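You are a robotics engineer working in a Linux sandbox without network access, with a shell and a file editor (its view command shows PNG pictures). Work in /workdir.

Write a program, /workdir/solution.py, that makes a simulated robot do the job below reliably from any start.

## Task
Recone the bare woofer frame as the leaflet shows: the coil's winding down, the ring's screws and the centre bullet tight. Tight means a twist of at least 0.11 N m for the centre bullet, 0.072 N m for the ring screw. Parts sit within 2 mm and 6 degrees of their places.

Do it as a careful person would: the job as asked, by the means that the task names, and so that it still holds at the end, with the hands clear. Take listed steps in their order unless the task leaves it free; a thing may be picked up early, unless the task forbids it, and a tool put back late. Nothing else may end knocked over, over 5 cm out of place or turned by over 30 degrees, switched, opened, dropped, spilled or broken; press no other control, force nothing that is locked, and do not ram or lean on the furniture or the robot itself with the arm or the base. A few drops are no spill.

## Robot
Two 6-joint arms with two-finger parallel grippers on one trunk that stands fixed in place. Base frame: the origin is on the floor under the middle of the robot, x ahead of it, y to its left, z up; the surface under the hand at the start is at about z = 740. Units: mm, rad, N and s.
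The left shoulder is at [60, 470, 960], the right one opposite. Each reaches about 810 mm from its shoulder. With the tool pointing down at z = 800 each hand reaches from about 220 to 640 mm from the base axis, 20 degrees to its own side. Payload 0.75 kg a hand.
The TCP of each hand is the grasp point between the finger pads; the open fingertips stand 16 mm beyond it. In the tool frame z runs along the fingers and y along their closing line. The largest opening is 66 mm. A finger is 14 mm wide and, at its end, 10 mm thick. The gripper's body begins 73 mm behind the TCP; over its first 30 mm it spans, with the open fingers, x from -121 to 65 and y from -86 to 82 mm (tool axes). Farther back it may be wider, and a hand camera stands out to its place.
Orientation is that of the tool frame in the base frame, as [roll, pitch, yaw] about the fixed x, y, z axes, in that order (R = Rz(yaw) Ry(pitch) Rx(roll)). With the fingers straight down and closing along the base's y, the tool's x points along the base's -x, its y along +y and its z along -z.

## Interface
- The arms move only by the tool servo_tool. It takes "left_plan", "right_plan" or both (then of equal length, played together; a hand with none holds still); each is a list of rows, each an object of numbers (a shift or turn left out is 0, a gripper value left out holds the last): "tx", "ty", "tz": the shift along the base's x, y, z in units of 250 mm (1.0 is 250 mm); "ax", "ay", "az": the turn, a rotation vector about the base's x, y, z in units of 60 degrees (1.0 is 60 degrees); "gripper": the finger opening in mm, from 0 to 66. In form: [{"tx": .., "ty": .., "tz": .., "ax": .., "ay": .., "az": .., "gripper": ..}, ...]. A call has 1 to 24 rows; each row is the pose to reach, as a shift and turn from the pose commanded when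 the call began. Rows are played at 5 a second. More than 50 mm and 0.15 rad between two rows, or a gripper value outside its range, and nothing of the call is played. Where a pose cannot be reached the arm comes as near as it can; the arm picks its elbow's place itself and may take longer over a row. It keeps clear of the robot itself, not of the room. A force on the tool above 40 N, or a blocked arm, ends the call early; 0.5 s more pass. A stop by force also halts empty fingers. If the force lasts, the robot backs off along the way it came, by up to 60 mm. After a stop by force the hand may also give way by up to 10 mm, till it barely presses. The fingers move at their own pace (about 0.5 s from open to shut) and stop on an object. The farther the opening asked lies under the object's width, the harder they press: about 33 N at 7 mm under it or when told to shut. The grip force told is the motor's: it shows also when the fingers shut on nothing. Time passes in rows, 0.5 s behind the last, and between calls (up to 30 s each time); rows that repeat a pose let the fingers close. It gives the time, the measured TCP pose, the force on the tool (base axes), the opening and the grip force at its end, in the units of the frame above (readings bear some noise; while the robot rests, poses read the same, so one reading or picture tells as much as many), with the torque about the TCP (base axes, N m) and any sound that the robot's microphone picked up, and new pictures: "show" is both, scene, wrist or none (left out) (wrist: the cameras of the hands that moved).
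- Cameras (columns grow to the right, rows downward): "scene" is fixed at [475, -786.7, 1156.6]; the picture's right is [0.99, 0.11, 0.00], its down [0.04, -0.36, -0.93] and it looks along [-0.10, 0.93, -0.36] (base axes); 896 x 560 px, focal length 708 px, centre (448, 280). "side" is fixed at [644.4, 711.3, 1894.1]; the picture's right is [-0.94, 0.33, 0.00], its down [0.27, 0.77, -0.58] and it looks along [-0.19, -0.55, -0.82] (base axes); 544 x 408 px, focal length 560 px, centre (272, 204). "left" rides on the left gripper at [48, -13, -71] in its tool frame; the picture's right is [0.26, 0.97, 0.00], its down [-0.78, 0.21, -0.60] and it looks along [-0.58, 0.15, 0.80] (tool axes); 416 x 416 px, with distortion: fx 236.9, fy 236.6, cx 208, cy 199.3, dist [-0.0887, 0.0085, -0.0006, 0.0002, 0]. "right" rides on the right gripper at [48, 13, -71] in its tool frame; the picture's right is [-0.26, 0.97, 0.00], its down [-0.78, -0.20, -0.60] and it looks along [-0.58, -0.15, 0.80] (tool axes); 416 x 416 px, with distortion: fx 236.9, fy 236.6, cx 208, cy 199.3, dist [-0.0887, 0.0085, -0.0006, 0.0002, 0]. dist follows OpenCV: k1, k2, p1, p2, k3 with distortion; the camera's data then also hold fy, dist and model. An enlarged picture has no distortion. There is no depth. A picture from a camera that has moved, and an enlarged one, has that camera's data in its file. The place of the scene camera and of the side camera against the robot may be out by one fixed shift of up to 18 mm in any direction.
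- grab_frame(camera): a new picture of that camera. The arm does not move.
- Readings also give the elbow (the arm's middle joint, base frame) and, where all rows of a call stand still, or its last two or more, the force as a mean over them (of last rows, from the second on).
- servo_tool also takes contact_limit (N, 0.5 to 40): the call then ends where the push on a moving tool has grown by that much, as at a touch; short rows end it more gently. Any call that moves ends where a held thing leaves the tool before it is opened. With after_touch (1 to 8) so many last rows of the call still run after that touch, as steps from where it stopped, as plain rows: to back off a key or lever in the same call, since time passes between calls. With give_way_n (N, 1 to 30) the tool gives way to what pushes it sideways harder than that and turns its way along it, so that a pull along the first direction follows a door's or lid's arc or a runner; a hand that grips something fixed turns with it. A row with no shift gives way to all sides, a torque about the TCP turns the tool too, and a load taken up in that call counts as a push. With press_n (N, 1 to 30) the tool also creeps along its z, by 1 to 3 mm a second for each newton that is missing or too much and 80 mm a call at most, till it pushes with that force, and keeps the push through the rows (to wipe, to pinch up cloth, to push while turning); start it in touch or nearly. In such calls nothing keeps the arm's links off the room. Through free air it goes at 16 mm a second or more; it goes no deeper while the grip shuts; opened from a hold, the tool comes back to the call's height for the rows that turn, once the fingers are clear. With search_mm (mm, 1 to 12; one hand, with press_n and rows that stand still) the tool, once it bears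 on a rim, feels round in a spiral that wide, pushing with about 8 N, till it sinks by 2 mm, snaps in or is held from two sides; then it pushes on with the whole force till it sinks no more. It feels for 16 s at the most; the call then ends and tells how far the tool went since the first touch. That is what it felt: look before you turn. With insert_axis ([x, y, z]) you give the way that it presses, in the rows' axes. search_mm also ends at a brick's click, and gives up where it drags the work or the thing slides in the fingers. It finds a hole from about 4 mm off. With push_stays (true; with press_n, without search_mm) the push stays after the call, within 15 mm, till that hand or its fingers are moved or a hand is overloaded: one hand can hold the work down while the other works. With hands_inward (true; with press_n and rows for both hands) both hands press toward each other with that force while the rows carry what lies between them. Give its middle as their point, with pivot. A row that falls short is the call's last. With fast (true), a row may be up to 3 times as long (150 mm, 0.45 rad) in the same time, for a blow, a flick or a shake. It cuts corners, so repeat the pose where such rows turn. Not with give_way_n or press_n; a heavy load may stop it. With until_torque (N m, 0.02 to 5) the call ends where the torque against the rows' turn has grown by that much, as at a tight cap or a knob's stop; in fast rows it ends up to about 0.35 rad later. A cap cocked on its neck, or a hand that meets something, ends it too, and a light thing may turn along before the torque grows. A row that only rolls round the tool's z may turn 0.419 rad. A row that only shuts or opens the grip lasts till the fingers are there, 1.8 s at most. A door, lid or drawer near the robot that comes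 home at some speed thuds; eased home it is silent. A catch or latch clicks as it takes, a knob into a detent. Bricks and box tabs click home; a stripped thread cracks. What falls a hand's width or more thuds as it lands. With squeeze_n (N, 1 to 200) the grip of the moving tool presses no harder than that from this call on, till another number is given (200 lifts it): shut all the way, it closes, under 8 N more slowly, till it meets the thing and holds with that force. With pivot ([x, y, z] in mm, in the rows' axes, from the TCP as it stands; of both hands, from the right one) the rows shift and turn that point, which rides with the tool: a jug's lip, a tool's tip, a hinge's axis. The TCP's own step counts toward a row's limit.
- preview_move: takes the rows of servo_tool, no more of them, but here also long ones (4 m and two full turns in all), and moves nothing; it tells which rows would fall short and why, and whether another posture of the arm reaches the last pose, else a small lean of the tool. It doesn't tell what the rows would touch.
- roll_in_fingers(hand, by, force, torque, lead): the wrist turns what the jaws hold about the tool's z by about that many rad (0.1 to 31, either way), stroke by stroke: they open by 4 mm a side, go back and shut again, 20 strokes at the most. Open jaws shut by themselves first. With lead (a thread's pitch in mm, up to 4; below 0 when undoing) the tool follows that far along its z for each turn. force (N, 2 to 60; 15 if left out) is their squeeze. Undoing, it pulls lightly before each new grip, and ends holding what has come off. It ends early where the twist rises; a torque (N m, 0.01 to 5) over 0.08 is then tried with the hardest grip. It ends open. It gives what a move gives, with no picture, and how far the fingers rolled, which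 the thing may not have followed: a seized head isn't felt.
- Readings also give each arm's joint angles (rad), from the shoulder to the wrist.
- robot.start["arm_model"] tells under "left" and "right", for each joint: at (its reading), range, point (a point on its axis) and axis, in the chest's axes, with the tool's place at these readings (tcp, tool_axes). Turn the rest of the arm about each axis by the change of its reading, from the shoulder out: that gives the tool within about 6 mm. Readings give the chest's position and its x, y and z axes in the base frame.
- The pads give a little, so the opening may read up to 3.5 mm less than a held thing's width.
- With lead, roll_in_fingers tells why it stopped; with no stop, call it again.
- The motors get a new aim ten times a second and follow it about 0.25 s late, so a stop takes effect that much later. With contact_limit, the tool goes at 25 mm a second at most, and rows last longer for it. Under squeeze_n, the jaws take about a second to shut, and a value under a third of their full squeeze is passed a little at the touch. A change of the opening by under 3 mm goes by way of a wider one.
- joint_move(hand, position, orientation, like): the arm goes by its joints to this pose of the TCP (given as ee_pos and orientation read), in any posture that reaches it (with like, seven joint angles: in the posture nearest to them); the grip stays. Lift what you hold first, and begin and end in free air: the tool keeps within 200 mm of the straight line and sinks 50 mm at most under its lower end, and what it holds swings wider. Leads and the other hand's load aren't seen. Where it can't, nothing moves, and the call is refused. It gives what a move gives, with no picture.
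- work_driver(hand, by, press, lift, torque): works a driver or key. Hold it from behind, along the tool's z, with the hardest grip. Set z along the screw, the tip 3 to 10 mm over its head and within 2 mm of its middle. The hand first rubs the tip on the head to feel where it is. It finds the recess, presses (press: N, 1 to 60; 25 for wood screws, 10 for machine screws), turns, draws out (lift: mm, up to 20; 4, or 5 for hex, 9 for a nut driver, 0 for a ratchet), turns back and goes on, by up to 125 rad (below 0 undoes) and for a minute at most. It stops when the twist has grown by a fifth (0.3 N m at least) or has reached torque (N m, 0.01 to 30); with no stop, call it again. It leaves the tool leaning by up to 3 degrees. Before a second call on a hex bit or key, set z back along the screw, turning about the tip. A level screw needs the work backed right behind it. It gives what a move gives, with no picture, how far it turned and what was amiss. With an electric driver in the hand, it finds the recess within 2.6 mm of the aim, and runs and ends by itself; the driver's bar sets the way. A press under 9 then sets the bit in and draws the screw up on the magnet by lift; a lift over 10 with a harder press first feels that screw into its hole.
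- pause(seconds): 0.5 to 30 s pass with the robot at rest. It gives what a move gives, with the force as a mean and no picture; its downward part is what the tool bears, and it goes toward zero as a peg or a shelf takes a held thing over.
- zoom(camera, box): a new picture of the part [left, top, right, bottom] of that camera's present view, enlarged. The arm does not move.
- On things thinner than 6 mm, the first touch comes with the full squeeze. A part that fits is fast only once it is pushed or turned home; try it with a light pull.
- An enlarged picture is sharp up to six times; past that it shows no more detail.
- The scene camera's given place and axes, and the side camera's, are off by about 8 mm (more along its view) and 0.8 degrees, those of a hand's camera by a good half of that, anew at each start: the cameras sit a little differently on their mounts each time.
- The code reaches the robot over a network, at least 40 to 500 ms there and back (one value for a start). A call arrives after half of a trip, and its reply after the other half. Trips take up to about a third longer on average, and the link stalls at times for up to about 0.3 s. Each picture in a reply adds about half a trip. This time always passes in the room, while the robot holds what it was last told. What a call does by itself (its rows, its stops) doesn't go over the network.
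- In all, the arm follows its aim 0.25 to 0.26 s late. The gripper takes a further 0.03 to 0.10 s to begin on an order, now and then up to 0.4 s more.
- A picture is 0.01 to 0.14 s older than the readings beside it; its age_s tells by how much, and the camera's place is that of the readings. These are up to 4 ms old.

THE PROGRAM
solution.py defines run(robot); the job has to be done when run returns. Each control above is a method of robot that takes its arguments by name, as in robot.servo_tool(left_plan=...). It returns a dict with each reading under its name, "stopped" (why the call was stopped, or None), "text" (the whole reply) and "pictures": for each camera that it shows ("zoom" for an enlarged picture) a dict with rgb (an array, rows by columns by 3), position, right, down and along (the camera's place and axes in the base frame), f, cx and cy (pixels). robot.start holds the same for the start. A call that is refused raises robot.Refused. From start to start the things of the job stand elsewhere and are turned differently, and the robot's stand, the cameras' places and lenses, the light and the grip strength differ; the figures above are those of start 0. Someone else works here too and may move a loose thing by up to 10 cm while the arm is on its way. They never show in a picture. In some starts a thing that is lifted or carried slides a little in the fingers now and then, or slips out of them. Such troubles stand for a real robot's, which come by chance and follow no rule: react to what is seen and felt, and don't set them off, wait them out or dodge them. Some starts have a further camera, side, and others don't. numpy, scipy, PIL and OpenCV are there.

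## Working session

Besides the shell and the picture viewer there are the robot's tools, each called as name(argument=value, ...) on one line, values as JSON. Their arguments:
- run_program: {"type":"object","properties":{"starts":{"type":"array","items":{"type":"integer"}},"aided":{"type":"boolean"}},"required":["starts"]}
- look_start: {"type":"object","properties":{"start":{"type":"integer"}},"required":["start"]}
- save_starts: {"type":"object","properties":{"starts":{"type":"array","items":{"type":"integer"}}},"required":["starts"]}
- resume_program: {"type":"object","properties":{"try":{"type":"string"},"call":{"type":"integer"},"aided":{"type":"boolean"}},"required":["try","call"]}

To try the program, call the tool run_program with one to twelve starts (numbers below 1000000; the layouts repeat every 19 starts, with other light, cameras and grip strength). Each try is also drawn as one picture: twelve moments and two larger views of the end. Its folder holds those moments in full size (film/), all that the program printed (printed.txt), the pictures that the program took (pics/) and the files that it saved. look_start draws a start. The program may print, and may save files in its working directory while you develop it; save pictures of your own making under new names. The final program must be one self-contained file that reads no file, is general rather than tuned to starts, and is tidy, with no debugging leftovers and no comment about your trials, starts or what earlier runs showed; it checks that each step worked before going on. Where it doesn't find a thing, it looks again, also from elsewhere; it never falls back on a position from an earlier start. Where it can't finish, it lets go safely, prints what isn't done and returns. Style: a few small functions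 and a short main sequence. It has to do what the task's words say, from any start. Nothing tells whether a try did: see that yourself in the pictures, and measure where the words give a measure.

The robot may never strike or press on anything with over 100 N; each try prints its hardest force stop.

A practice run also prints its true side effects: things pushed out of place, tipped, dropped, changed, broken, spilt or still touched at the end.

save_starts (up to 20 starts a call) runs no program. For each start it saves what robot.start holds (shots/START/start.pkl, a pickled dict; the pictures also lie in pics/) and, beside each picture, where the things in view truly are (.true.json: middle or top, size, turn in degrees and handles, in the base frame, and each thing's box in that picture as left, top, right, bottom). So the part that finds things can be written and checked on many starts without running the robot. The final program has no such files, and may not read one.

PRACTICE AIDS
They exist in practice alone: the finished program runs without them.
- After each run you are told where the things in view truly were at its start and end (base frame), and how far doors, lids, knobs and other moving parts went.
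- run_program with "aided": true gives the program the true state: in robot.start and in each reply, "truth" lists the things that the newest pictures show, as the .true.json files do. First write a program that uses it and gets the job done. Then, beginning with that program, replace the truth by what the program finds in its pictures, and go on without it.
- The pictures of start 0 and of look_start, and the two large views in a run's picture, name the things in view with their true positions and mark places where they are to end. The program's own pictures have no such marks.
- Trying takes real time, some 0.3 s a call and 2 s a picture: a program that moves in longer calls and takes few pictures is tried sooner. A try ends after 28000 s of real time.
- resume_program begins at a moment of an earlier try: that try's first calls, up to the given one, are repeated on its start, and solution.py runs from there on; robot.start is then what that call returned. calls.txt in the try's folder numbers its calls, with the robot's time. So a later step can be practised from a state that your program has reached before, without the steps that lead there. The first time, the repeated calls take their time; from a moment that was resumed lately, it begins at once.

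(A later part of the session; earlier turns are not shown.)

View /workdir/v/a.png

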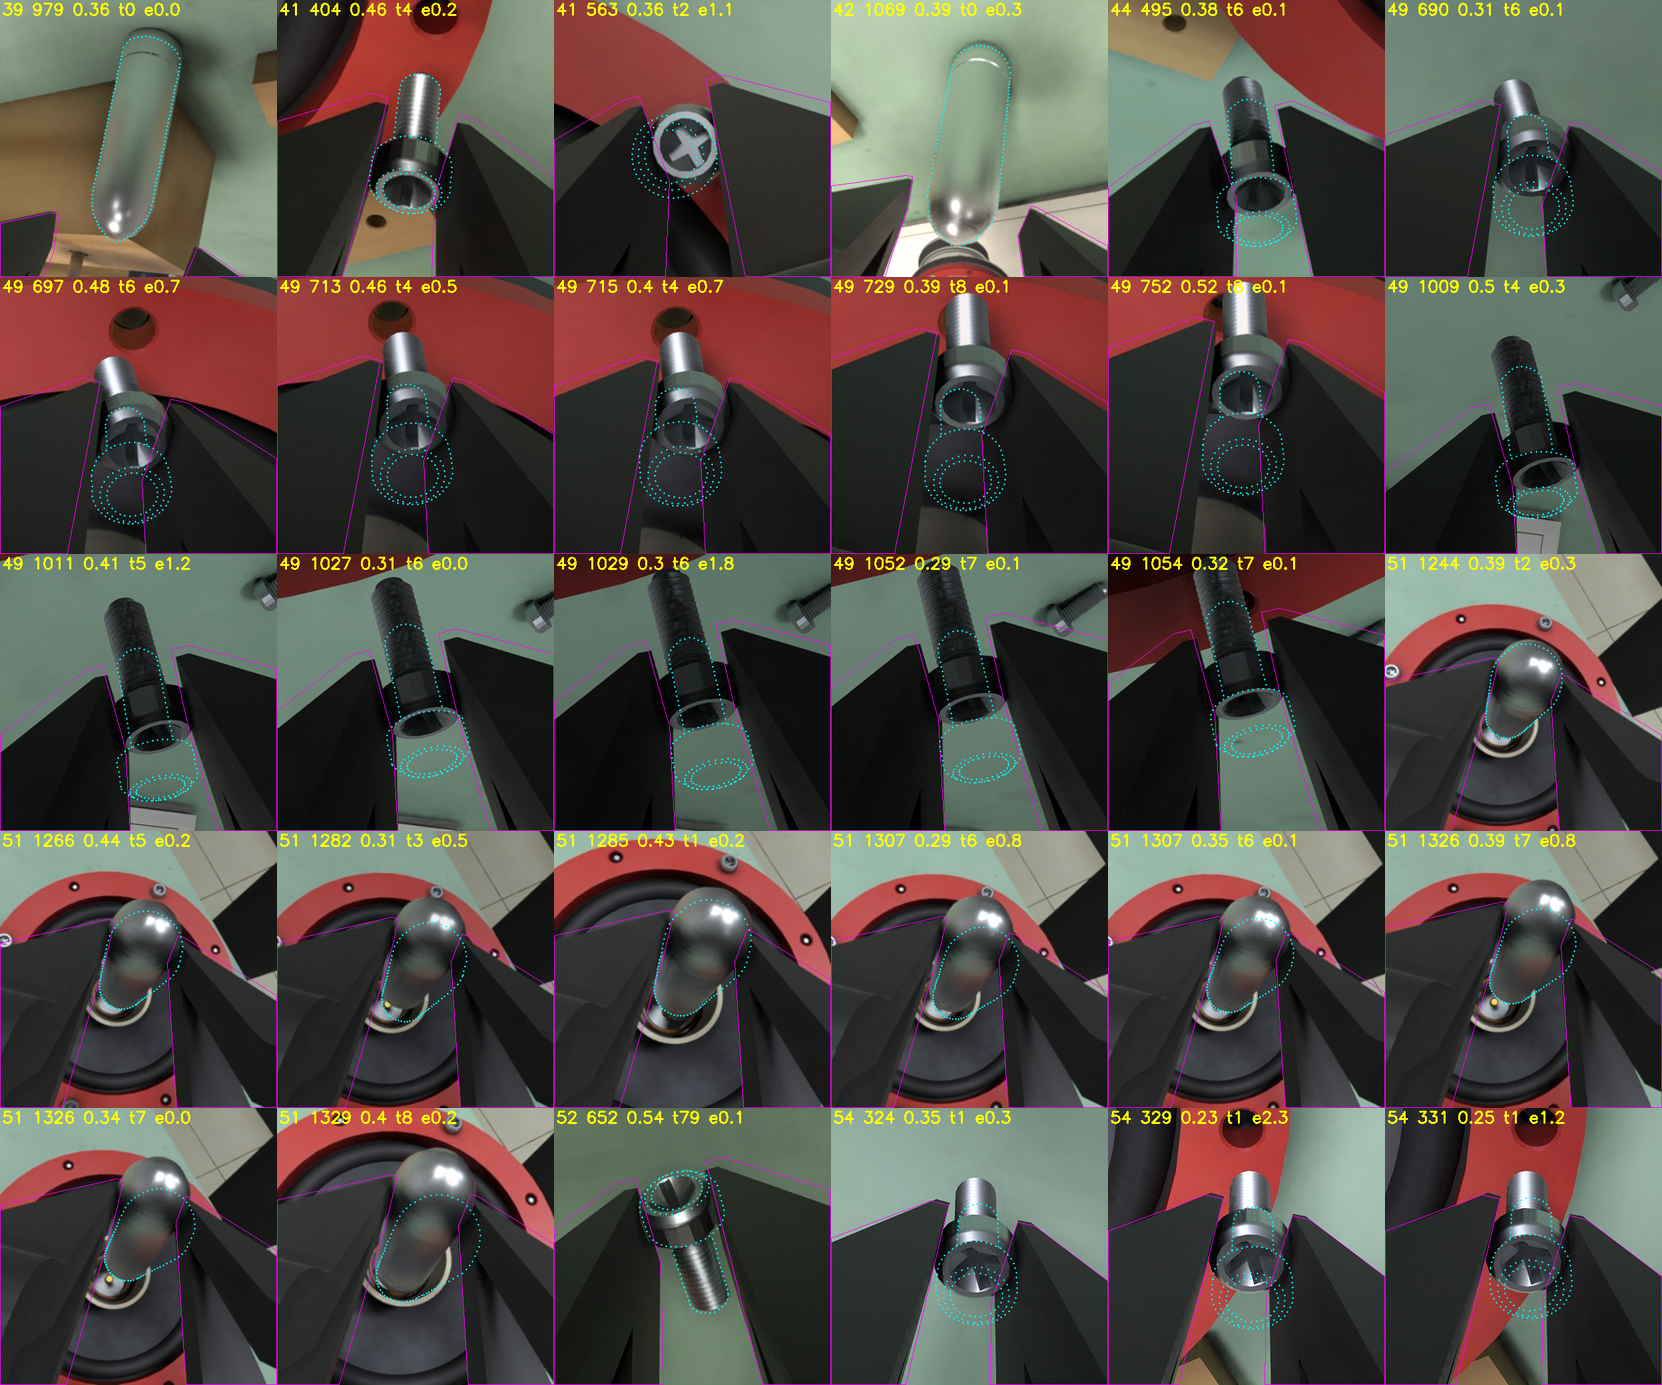

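```bash
cd /workdir && cat build.sh && wc -l src/*.py && cat src/a_geometry.py src/b_arm.py
```

```text
#!/bin/bash
# build.sh: final program;  build.sh dev/eN.py: program + recorder + experiment
cd /workdir; if [ -n "$1" ]; then cat src/*.py dev/rec.py dev/aid.py dev/trace.py "$@" > solution.py; else cat src/*.py > solution.py; fi; python3 -m py_compile solution.py
   87 src/a_geometry.py
  182 src/b_arm.py
  146 src/c_parts.py
  137 src/d_vision.py
  144 src/e_finding.py
  177 src/f_planning.py
   69 src/g_calibrate.py
  108 src/h_survey.py
  233 src/i_handling.py
   60 src/z_main.py
 1343 total
"""Recone the woofer: coil, spider, cone, clamp ring, four screws, centre bullet.

The arms' readings are off by millimetres and degrees, so each arm is first calibrated on the woofer
frame with its hand camera. Parts are located, on the bench and in the fingers, by fitting their outlines.
Lengths are in mm; poses are 4 x 4 matrices in the base frame.
"""
from contextlib import suppress
from dataclasses import dataclass
from itertools import combinations, islice, product, zip_longest

import cv2
import numpy as np
from scipy.optimize import least_squares, linear_sum_assignment
from scipy.spatial.transform import Rotation

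BENCH = 740.0
RIM = 805.0
TALLEST = 970.0
UP = np.array([0.0, 0.0, 1.0])
CHANCE = np.random.default_rng(0)
inv, norm = np.linalg.inv, np.linalg.norm


class Trouble(Exception):
    """A step could not be done."""


# ---------------------------------------------------------------- geometry

def turn(vector):
    return cv2.Rodrigues(np.array(vector, float))[0]


def turn_vector(rotation):
    return Rotation.from_matrix(rotation).as_rotvec()


def about_y(angle):
    return turn([0, angle, 0])


def about_z(angle):
    return turn([0, 0, angle])


def pose(position=(0, 0, 0), rotation=None):
    matrix = np.eye(4)
    matrix[:3, 3] = position
    if rotation is not None:
        matrix[:3, :3] = rotation
    return matrix


def nudged(matrix, step):
    """The pose shifted by step[:3] and turned about its own origin by step[3:], both in the outer axes."""
    return pose(matrix[:3, 3] + step[:3], turn(step[3:]) @ matrix[:3, :3])


def shifted(matrix, shift):
    return pose(matrix[:3, 3] + shift, matrix[:3, :3])


def gap(start, end):
    """The step that nudges one pose onto another."""
    return np.r_[end[:3, 3] - start[:3, 3], turn_vector(end[:3, :3] @ start[:3, :3].T)]


def placed(matrix, points):
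    return np.asarray(points, float) @ matrix[:3, :3].T + matrix[:3, 3]


def heading(vector):
    return np.arctan2(vector[1], vector[0])


def level(angle):
    return np.stack([np.cos(angle), np.sin(angle), np.zeros_like(angle)], -1)


def wrapped(angle, period=2 * np.pi):
    return (angle + period / 2) % period - period / 2


def hand_down(yaw, tilt=0.0):
    """Fingers down, leaning by tilt about their closing line so that they point toward yaw."""
    return about_z(yaw) @ about_y(np.pi - tilt)


# ---------------------------------------------------------------- arms

UPPER_ARM, UPPER_ARM_BEND, FOREARM, HAND = 305.85, 0.196, 300.0, 199.8
REACH = 597.0
JOINT_GIVE = np.array([4.0, 7.5, 5.0, 25.0, 13.0, 0.0]) / 1000  # rad of lag for each N m
LEAD_UP = np.array([1.5, 8.0, 5.0, 2.0, 4.0, 2.0]) / 1000  # lag at which friction lets a joint go
LEAD_DOWN = np.array([1.5, 22.0, 5.0, 2.0, 4.0, 2.0]) / 1000
EASE = np.array([0, -30.5, -6.5, 0, 0, 0]) / 1000  # how far the command is ahead where friction bears none of the arm's weight
TIP = np.array([3.3, 0, 16])  # the middle of the fingers' ends
ROW_UNITS = np.repeat([250, np.pi / 3], 3)
DEGREE = np.pi / 180
ERROR_SPREAD = np.r_[np.array([1, 1, 1, 3, 3, 3]) * DEGREE, [4.0] * 3, [0.5 * DEGREE] * 2, [4.0] * 3, [0.5 * DEGREE] * 3]


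def forward(q):
    """The tool's pose, seen from the shoulder, at these six joint angles."""
    waist, pitch = about_z(q[0]), q[1] + q[2]
    wrist = waist @ (UPPER_ARM * about_y(q[1] + UPPER_ARM_BEND)[:, 2] + FOREARM * about_y(pitch)[:, 2])
    rotation = waist @ about_y(pitch) @ about_z(q[3]) @ about_y(q[4]) @ about_z(q[5])
    return pose(wrist + HAND * rotation[:, 2], rotation)


def backward(tool):
    """The joint angles, elbow up, for a tool pose seen from the shoulder."""
    wrist = tool[:3, 3] - HAND * tool[:3, 2]
    span = min(norm(wrist), UPPER_ARM + FOREARM - 1e-3)
    bend = np.arccos((span ** 2 - UPPER_ARM ** 2 - FOREARM ** 2) / (2 * UPPER_ARM * FOREARM))
    upper = np.arctan2(norm(wrist[:2]), wrist[2]) - np.arctan2(FOREARM * np.sin(bend), UPPER_ARM + FOREARM * np.cos(bend))
    rest = (about_z(heading(wrist)) @ about_y(upper + bend)).T @ tool[:3, :3]
    return np.array([heading(wrist), upper - UPPER_ARM_BEND, bend + UPPER_ARM_BEND, heading(rest[:, 2]),
                     np.arccos(np.clip(rest[2, 2], -1, 1)), np.arctan2(rest[2, 1], -rest[2, 0])])


def jacobian(q):
    return np.array([gap(forward(q), forward(q + step)) for step in np.eye(6) * 1e-5]).T / 1e-5


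def lead(travel):
    """How far the command must run ahead of joints that are to travel this way."""
    return np.where(travel > 0, LEAD_UP, LEAD_DOWN) * np.clip(travel / 0.004, -1, 1)


def camera_pose(picture):
    axes = np.array([picture["right"], picture["down"], picture["along"]]).T
    return pose(picture["position"], Rotation.from_matrix(axes).as_matrix())


class Arm:
    """One arm. Its poses are true ones: the readings, corrected by the calibrated errors."""

    def __init__(self, robot, name):
        self.robot, self.name = robot, name
        self.side = 1 if name == "left" else -1
        self.shoulder = np.array(robot.start["arm_model"][name]["point"][1]) + robot.start["chest position"]
        self.error = np.zeros(len(ERROR_SPREAD))
        self.load, self.sightings, self.resting = None, [], False
        self.lens = robot.start["pictures"][name]
        self.note(robot.start)
        self.command = forward(self.q)
        self.mount = inv(shifted(forward(self.q), self.shoulder)) @ camera_pose(self.lens)

    def note(self, reply):
        rotation = Rotation.from_euler("xyz", reply[self.name + "_orientation"]).as_matrix()
        self.q = backward(pose(reply[self.name + "_ee_pos"] - self.shoulder, rotation))
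        self.opening, self.angles = reply[self.name + "_gripper_width"], list(reply[self.name + "_joint angles"])
        self.reply, self.force = reply, np.array(reply[self.name + "_wrist_force"])
        moment = reply[self.name + "_moment"] - np.cross(HAND * rotation[:, 2], self.force) / 1000
        self.lag = -JOINT_GIVE * (jacobian(self.q).T @ np.r_[self.force / 1000, moment])
        return reply

    def base(self, error):
        return pose(self.shoulder + error[6:9], turn([error[9], error[10], 0]))

    def tool(self, q=None, error=None):
        q, error = self.q if q is None else q, self.error if error is None else error
        return self.base(error) @ forward(q + error[:6])

    def eye(self, error=None):
        """The hand camera's pose in the tool frame."""
        return nudged(self.mount, (self.error if error is None else error)[11:])

    def joints(self, tool):
        return backward(inv(self.base(self.error)) @ tool) - self.error[:6]

    def span(self, tool):
        """How far the wrist is from the shoulder at this pose."""
        return norm(tool[:3, 3] - HAND * tool[:3, 2] - self.shoulder - self.error[6:9])

    def awkwardness(self, tool):
        """Small where the arm is at ease in this pose, and infinite where it is out of reach."""
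        if not 200 < self.span(tool) < REACH:
            return np.inf
        q = self.joints(tool)
        if abs(q[3]) > 1.6 or not 0.3 < q[4] < 2.1 or abs(q[5]) > 2.85:
            return np.inf
        return 0.03 * abs(q[3]) + 0.015 * abs(q[5]) + 0.3 * max(0, (self.span(tool) - 555) / 30) ** 2

    def play(self, steps, gripper=None, **options):
        """Plays rows given as steps, in mm and rad, from the present command."""
        rows = [dict(zip(("tx", "ty", "tz", "ax", "ay", "az"), map(float, step / ROW_UNITS))) for step in steps]
        if gripper is not None:
            rows = [dict(row, gripper=float(gripper)) for row in rows]
        reply = self.note(self.robot.servo_tool(**{self.name + "_plan": rows}, **options))
        self.command = nudged(self.command, steps[-1])
        if self.load and self.opening < 0.35 * self.load.shape.width:
            lost, self.load = self.load, None
            raise Trouble(f"the {lost.shape.name} slipped out of the fingers")
        return reply

    def order(self, command, like):
        """Commands a pose outright, as the arm reads it. Only from here to the next stop is the command known exactly."""
        position, angles = command[:3, 3] + self.shoulder, Rotation.from_matrix(command[:3, :3]).as_euler("xyz")
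        self.note(self.robot.joint_move(hand=self.name, position=position.tolist(), orientation=angles.tolist(), like=like))
        self.command = command

    def follow(self, path, **options):
        """Plays a path of joint angles, leading each joint so that friction does not bend it."""
        for first in range(0, len(path), 22):
            part, command = [self.q] + path[first:first + 22], forward(self.q + self.lag)
            steps = [gap(command, forward(b + lead((b - a) * len(path)))) for a, b in zip(part, part[1:])]
            if self.play([steps[0] / 2] + steps + steps[-1:], **options)["stopped"]:
                return False
        return True

    def line(self, goal, pace=25.0, start=None):
        start = self.tool() if start is None else start
        step = gap(start, goal)
        count = int(max(norm(step[:3]) / pace, norm(step[3:]) / 0.09)) + 1
        return [self.joints(nudged(start, step * (i + 1) / count)) for i in range(count)]

    def arc(self, goal, start=None):
        start, end = self.q if start is None else self.joints(start), self.joints(goal)
        poses = [forward(q) for q in np.linspace(start, end, 9)]
        steps = np.array([gap(a, b) for a, b in zip(poses, poses[1:])])
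        count = int(8 * max(norm(steps[:, :3], axis=1).max() / 28, norm(steps[:, 3:], axis=1).max() / 0.11)) + 1
        return list(np.linspace(start, end, count + 1)[1:])

    def move(self, goal, pace=25.0, **options):
        return self.follow(self.line(goal, pace), **options)

    def travel(self, step, joints):
        """How far these joints must turn to make a small step."""
        weights, travel = np.array([1, 1, 0.5, 15, 15, 15]), np.zeros(6)
        effect = jacobian(self.q + self.error[:6])[:, joints]
        travel[joints] = np.linalg.lstsq(effect * weights[:, None], step * weights, rcond=None)[0]
        return travel

    def correct(self, goal, sink, gain=0.5):
        """One step toward a pose, going down by sink. The elbow stays and the shoulder never turns back, for their friction."""
        miss = gap(self.tool(), goal) * [gain, gain, 0, 0.3, 0.3, 0.3] - np.r_[sink * UP, 0, 0, 0]
        travel = self.travel(miss, [0, 1, 3, 4, 5])
        step = jacobian(self.q) @ (travel if sink > 0 and travel[1] > 0 else self.travel(miss, [0, 3, 4, 5]))
        self.play([step / 2, step])

    def glide(self, goal, tolerance=0.5, tries=14):
        """Homes in on a pose from above."""
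        for count in range(tries):
            miss = gap(self.tool(), goal)
            if norm(miss[:2]) < tolerance + 0.1 * max(0, count - 6) and miss[2] > -0.6:
                break
            self.correct(goal, -0.5 * miss[2] * (miss[2] < -0.6))
        return gap(self.tool(), goal)

    def hover(self, goal):
        """Homes in on a near pose by waist and wrist. The shoulder is only urged toward its height, so that a touch bends nothing."""
        for count in range(4):
            miss = gap(self.tool(), goal)
            if count and norm(miss[:2]) < 0.7 and miss[2] > -3:
                break
            travel = np.clip(self.travel(miss * [1, 1, 0, 1, 1, 1], [0, 3, 4, 5]), -0.03, 0.03)
            aim = self.q + travel + EASE * (0.3 + self.span(goal) / 760)
            aim[1:3] += np.clip(-0.006 * miss[2], -0.011, 0.023), self.joints(goal)[2] - self.q[2]
            led, eased = (gap(self.command, forward(aim + share * lead(travel))) for share in (1, 0))
            self.play([led, led, eased])

    def relax(self):
        """Stops pushing: the command goes to where the arm is."""
        self.follow([self.q])

    def grip(self, opening, **options):
        return self.play([np.zeros(6)] * 2, gripper=opening, **options)
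```

```bash
cd /workdir && cat src/c_parts.py src/d_vision.py
```

```text
# ---------------------------------------------------------------- the parts

# Edge colours are mixes of red, green and blue that rise where an outline is crossed outward.
BRIGHTER = np.array([1, 1, 1]) / 3
GREENER = np.array([-1, 1, 0.0])
BLUER = np.array([-0.5, -0.5, 1])
NEAR, FAR, ALL = 1, -1, 0

# Tones are greenness, blueness and brightness against the bench's: their middles and their spreads.
BARE = (0, 0, 0), (0.07, 0.07, 0.7)
BLACK = (-0.16, 0.07, -0.85), (0.12, 0.12, 0.5)
RED = (-1.07, -0.5, -0.3), (0.35, 0.3, 1)
YELLOW = (-0.38, -0.97, -0.5), (0.2, 0.3, 1)
AMBER = (-0.47, -0.68, -0.5), (0.15, 0.22, 0.8)
WOOD = (-0.39, -0.45, -0.05), (0.12, 0.15, 0.5)
STEEL = (-0.14, 0.05, 0), (0.08, 0.07, 0.7)
PAPER = (-0.17, 0, 0.25), (0.08, 0.1, 0.4)


def silhouette(body, eye, spacing):
    """Points round a convex turned body as seen from eye, and the outward normals of the planes of sight there."""
    rims = np.vstack([radius * level(np.linspace(0, 2 * np.pi, 32, endpoint=False)) + z * UP for radius, z in body])
    axes = np.linalg.svd([rims.mean(axis=0) - eye])[2]
    seen = (rims - eye) @ axes.T
    corners = rims[cv2.convexHull(np.float32(seen[:, 1:] / seen[:, :1]), returnPoints=False)[:, 0]]
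    sides = np.roll(corners, -1, axis=0) - corners
    ends = np.cumsum(norm(sides @ axes[1:].T, axis=1))
    along = np.interp(np.arange(0, ends[-1], spacing), np.r_[0, ends], np.arange(len(ends) + 1))
    which = along.astype(int)
    points = corners[which] + (along - which)[:, None] * sides[which]
    normals = np.cross(points - eye, sides[which])
    return points, normals * np.sign(normals @ (eye - rims.mean(axis=0)))[:, None]


@dataclass(eq=False)
class Shape:
    """A turned part, with its origin under its middle. Heights in the woofer count from the frame's foot."""
    name: str
    radius: float
    height: float
    mark: tuple  # its tone, and the height and the two radii at which that shows from above
    circles: list = ()  # edges: radius, z, side that shows, colour, and a middle if off the axis
    bodies: list = ()  # convex bodies whose silhouettes show, the upper first, each as its corners (radius, z)
    holes: tuple = ()  # how many there are on the hole circle, their height and the colour that stands out there
    stands: float = 0  # how high over the bench it waits
    leans: float = 0  # and how far from level
    lies: float = 0  # the tilt at which it lies if it can fall over
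    slant: float = 0.55  # how far the hand may lean in the woofer
    grip_height: float = 0  # where the fingers end on it
    width: float = 0  # how wide it is there
    entry: float = 0  # the height of its bottom where it first meets the woofer
    seat: float = 0  # where it comes to rest
    drop: float = -3  # how high over that the fingers stop lowering it
    home: float = 0  # and, if it has a thread, where it is tight
    thread: float = 0  # the angle that takes it there
    sunk: float = 0  # how much of it the woofer then hides
    turn_height: float = 0  # where in the woofer the fingers end as they begin to turn it
    torque: float = 0  # the twist that it must hold against, over and above the wrist's friction of about 0.13 N m
    pace: float = 0  # the angle of a row in trying that
    cinch: float = 0  # and the angle by which it is then turned on

    def hull(self):
        rim = self.radius * level(np.linspace(0, 2 * np.pi, 16, endpoint=False))
        return np.vstack([rim, rim + self.height * UP])

    def resting(self, spot, headings):
        """The poses in which it can stand or lie over a spot."""
        yield pose(spot)
        for angle in np.linspace(0, 2 * np.pi, headings * bool(self.lies), endpoint=False):
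            lowest = (np.vstack(self.bodies) @ [-np.sin(self.lies), np.cos(self.lies)]).min()
            yield pose(spot - self.height / 2 * level(angle) - lowest * UP, about_z(angle) @ about_y(self.lies))

    def outline(self, eye, lowest=0):
        """Points on the edges seen from eye, the outward normals of the planes of sight there, and their colours."""
        points, normals, colours = [np.zeros((0, 3))], [np.zeros((0, 3))], []
        for radius, z, side, colour, *middle in self.circles:
            outward = level(np.linspace(0, 2 * np.pi, int(24 + 2 * radius), endpoint=False))
            spots = radius * outward + z * UP + sum(middle)
            across = np.cross(np.cross(UP, outward), eye - spots) * np.sign(eye[2] - z)
            seen = side * np.sum(outward * (eye - spots), axis=1) * (eye[2] - z) >= 0 if side else np.full(len(spots), eye[2] > z)
            points += [spots[seen]]
            normals += [across[seen]]
            colours += [colour] * seen.sum()
        for body in self.bodies:
            spots, across = silhouette(body, eye, self.radius / 8)
            seen = ((spots - eye) @ normals[-1].T > 0).any(axis=1) | (body is self.bodies[0])
            points += [spots[seen]]
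            normals += [across[seen]]
            colours += [GREENER] * seen.sum()
        shown = np.vstack(points)[:, 2] >= lowest
        return np.vstack(points)[shown], np.vstack(normals)[shown], np.array(colours)[shown]


HOLE_CIRCLE = 68.0
HOLES = HOLE_CIRCLE * level(np.pi / 4 * np.arange(8))
INSERTS = HOLES[::2]
FRAME = Shape("frame", 75, 72, (BLACK, 65, 63, 74),
              [(74.7, 65, FAR, BRIGHTER), (74.7, 54, NEAR, BRIGHTER)]
              + [(4.66, 65, ALL, -BRIGHTER, spot) for spot in INSERTS] + [(3.26, 65, ALL, BRIGHTER, spot) for spot in INSERTS],
              holes=(4, 65, -BLUER))
COIL = Shape("coil", 14.5, 40, (AMBER, 39, 11, 15),
             [(12.4, 40, ALL, BRIGHTER)], [[(14.3, 0.5), (14.3, 40)]],
             lies=1.571, slant=0.6, grip_height=27, width=28.6, entry=26, seat=12, sunk=15)
SPIDER = Shape("spider", 29, 8, (YELLOW, 4, 16, 28),
               [(28.6, 2, FAR, BLUER), (28.7, 0.3, NEAR, BLUER), (18.5, 8, ALL, -BRIGHTER), (15, 8, ALL, BRIGHTER)],
               stands=10, slant=0.45, grip_height=3.3, width=37, entry=52, seat=34)
CONE = Shape("cone", 61.5, 28, (BLACK, 20, 28, 60),
             [(61.2, 22, FAR, BRIGHTER), (61.2, 19.5, NEAR, BRIGHTER), (21, 28, ALL, -BRIGHTER), (18.5, 28, ALL, BRIGHTER)],
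             stands=4, leans=0.2, slant=0.45, grip_height=17, width=42, entry=52, seat=42, sunk=23)
RING = Shape("ring", 75, 8, (RED, 6, 60, 74),
             [(74.8, 7.6, FAR, GREENER), (74.8, 0, NEAR, GREENER), (58.6, 7.6, NEAR, -GREENER), (58.6, 0, FAR, -GREENER)]
             + [(3.3, 7.6, NEAR, BRIGHTER, spot) for spot in HOLES],
             holes=(8, 7.6, -BRIGHTER), grip_height=1.5, width=16.2, entry=72, seat=65, drop=2.5)
RINGED_FRAME = Shape("frame", 75, 78, (RED, 72, 60, 74), [(radius, z + 65, *rest) for radius, z, *rest in RING.circles],
                     holes=(8, 72.6, -BRIGHTER))
SCREW = Shape("screw", 4.5, 18, (STEEL, 15, 0, 4.5), [(3.6, 18, ALL, BRIGHTER), (2.85, 18, ALL, BRIGHTER)],
              [[(4.5, 14), (4.5, 17.1), (3.6, 18)], [(1.5, 0), (2.47, 1.1), (2.47, 14)]],
              lies=1.42, slant=1.1, grip_height=13, width=8.6, entry=73, seat=64, home=59, thread=38.2, sunk=13,
              turn_height=75.5, torque=0.03, pace=0.4, cinch=2.4)
BULLET = Shape("bullet", 11.5, 74, (STEEL, 64, 0, 10), bodies=[[(11.5, 0), (11.5, 59), (10, 65), (6.2, 70.5), (2, 74)]],
               lies=1.571, slant=0.9, grip_height=48, width=23, entry=52, seat=30, home=26, thread=25, sunk=46,
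               turn_height=80, torque=0.06, pace=0.06, cinch=0.12)


class Part:
    """A thing of the job, where it was last seen, and how much of it is hidden from below."""

    def __init__(self, shape, at, sunk=0):
        self.shape, self.at, self.sunk, self.turned = shape, at, sunk, 0.0

    def middle(self):
        return placed(self.at, self.shape.height / 2 * UP)

    def hull(self):
        return placed(self.at, self.shape.hull())

    def post(self):
        """The upright cylinder (x, y, radius, top) that holds it."""
        return (*self.middle()[:2], norm((self.hull() - self.middle())[:, :2], axis=1).max(), self.hull()[:, 2].max())

    def like_poses(self):
        """Its pose, turned about its axis in the ways that make no difference."""
        count = self.shape.holes[0] if self.shape.holes else 36 if abs(self.at[2, 2]) > 0.9 else 2
        return [self.at @ pose(rotation=about_z(2 * np.pi * i / count)) for i in range(count)]


# ---------------------------------------------------------------- seeing

FINGER = np.array([[-2.3, 0, 16.3], [8.8, 0, 16.3], [8.8, 2, 16.3], [-25, 5, -60], [-25, 60, -60], [20, 7.5, -42], [20, 30, -42]])


def finger_points(opening, side):
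    return (FINGER + [0, opening / 2, 0]) * [1, side, 1]


def lens_pixel(arm, point):
    """Where a point shows in the hand camera's own, distorted picture, and how far ahead of it the point lies."""
    seen = placed(inv(arm.tool() @ arm.eye()), point)
    flat = seen[:2] / seen[2]
    square, (k1, k2) = flat @ flat, arm.lens["dist"][:2]
    return flat * (1 + k1 * square + k2 * square ** 2) * arm.lens["f"] + [arm.lens["cx"], arm.lens["cy"]], seen[2]


class View:
    """An enlarged picture from a hand camera, in log colours, with the fingers blanked out."""

    def __init__(self, arm, box):
        picture = arm.robot.zoom(camera=arm.name, box=[float(edge) for edge in box])["pictures"]["zoom"]
        self.arm, self.f, self.middle = arm, picture["f"], np.array([picture["cx"], picture["cy"]]) - 0.5
        self.q = backward(shifted(camera_pose(picture) @ inv(arm.mount), -arm.shoulder))
        self.rgb = picture["rgb"]
        self.colours = np.log(cv2.GaussianBlur(picture["rgb"].astype(np.float32), (0, 0), 0.7) + 10)
        green = self.colours[(abs(self.colours @ GREENER - 0.2) < 0.14) & (self.colours @ BLUER > -0.2)]
        self.bench = np.median(green, axis=0) if len(green) else np.full(3, np.nan)
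        for side in (-1, 1):
            self.blank(placed(arm.tool(self.q), finger_points(arm.opening, side)))

    def blank(self, points):
        cv2.fillConvexPoly(self.colours, cv2.convexHull(self.pixels(points).round().astype(np.int32)), (np.nan,) * 3)

    def camera(self, error=None):
        return self.arm.tool(self.q, error) @ self.arm.eye(error)

    def pixels(self, points, camera=None):
        seen = placed(inv(self.camera() if camera is None else camera), points)
        return seen[..., :2] / np.maximum(seen[..., 2:], 1) * self.f + self.middle

    def shows(self, part):
        pixels = self.pixels(part.hull())
        return (pixels.max(axis=0) > 0).all() and (pixels.min(axis=0) < len(self.rgb)).all()

    def sample(self, pixels):
        x, y = pixels.astype(np.float32).transpose(2, 0, 1)
        return cv2.remap(self.colours, x, y, cv2.INTER_LINEAR, borderValue=(np.nan,) * 3)


def look(arm, point, radius):
    """A view of a ball of this radius round a point, from where the hand is."""
    size = len(arm.lens["rgb"])
    pixel, depth = lens_pixel(arm, point)
    half = np.clip(radius * arm.lens["f"] / depth, size / 12, size / 2)
    pixel = np.clip(pixel, half, size - half)
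    return View(arm, np.r_[pixel - half, pixel + half])


def eyed(arm, part, margin=6):
    return look(arm, part.middle(), np.hypot(part.shape.radius, part.shape.height / 2) + margin)


def agreed(rises, normals):
    """Where, on its line across the outline, each edge lies at the one shift of the picture that suits most of them."""
    middle = (rises.shape[1] - 1) / 2
    shifts = np.mgrid[-middle:middle:41j, -middle:middle:41j].reshape(2, -1)
    places = np.rint(middle + normals @ shifts[:, norm(shifts, axis=0) <= middle]).astype(int)
    votes = np.take_along_axis(np.minimum(rises, 0.3), places, axis=1).sum(axis=0)
    return places[:, votes.argmax()]


class Edges:
    """The edges found in a view within reach (mm) of a part's outline, expected at a pose.

    On steel, which mirrors, any change of colour counts that goes across the outline rather than along it.
    """

    def __init__(self, view, part, at, reach):
        self.view, self.camera = view, view.camera()
        camera = inv(at) @ self.camera
        points, normals, colours = part.shape.outline(camera[:3, 3], part.sunk)
        normals = (normals @ camera[:3, :3])[:, :2]
        normals /= norm(normals, axis=1, keepdims=True)
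        self.pixel = max(np.median(placed(inv(camera), points)[:, 2]), 20) / view.f
        self.blur = max(1.0, 0.15 / self.pixel)
        count = int(max(reach / self.pixel / self.blur, 1.5) * 2) + 2
        steps = np.arange(-count, count + 1) * self.blur / 2
        expected = view.pixels(placed(at, points))
        lines = expected[:, None] + steps[:, None] * normals[:, None]
        shades = np.exp(view.sample(lines))
        visible = np.isfinite(shades[:, count - 3:count + 4]).all(axis=(1, 2))
        means = np.nansum(shades, axis=1, keepdims=True) / np.maximum(np.isfinite(shades).sum(axis=1, keepdims=True), 1)
        changes = shades[:, 3:] + shades[:, 2:-1] - shades[:, 1:-2] - shades[:, :-3]
        rises = likely = np.einsum("nsc,nc->ns", np.nan_to_num(changes / means), colours)
        if part.shape.mark[0] is STEEL:
            middles, aside = (lines[:, 1:-2] + lines[:, 2:-1]) / 2, normals[:, None, ::-1] * [self.blur, -self.blur]
            along = np.exp(view.sample(middles + aside)) - np.exp(view.sample(middles - aside))
            rises = 3 * np.fmax(norm(changes / (means + 20), axis=2) - 2 * norm(along / (means + 20), axis=2), 0)
            likely = rises * (abs(np.arange(rises.shape[1]) - agreed(rises, normals)[:, None]) < 4)
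        best = 1 + likely[:, 1:-1].argmax(axis=1)
        before, peak, after = (rises[np.arange(len(best)), best + i] for i in (-1, 0, 1))
        offsets = steps[best] + self.blur * (0.75 + (before - after) / np.minimum(before - 2 * peak + after, -1e-6) / 4)
        good = visible & (peak > 0.12) & (peak >= before) & (peak >= after)
        self.points, self.normals, self.visible = points[good], normals[good], visible.sum()
        self.found = (expected + offsets[:, None] * normals)[good]

    def misses(self, at, error=None):
        pixels = self.view.pixels(placed(at, self.points), self.camera if error is None else self.view.camera(error))
        return np.sum((pixels - self.found) * self.normals, axis=1) / self.blur


def tamed(misses, scale):
    """Residuals in which strays count for little."""
    return np.sign(misses) * np.sqrt(np.log1p((misses / scale) ** 2))


def refit(part, views, spread, reaches=(4, 2, 1, 0.5), least=0.4, axes=np.eye(3)):
    """Moves a part, free by spread along and about the axes, to suit the views; returns the share of its outline found, or 0."""
    def at(free):
        return nudged(part.at, np.kron(np.eye(2), axes) @ (free * spread))

    def misses(free):
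        tried = at(free)
        return np.concatenate([free] + [tamed(e.misses(tried), max(0.5, reach / e.pixel / e.blur / 4)) for e in edges])

    views, free = [view for view in views if view.shows(part)], np.zeros(6)
    for reach in reaches:
        edges = [Edges(view, part, at(free), reach) for view in views]
        free = least_squares(misses, free, max_nfev=8, ftol=1e-3).x
    share = sum(np.sum(abs(e.misses(at(free))) < max(1, 0.3 / e.pixel / e.blur)) for e in edges) / max(sum(e.visible for e in edges), 30)
    if share < least:
        return 0.0
    part.at = at(free)
    return share
```

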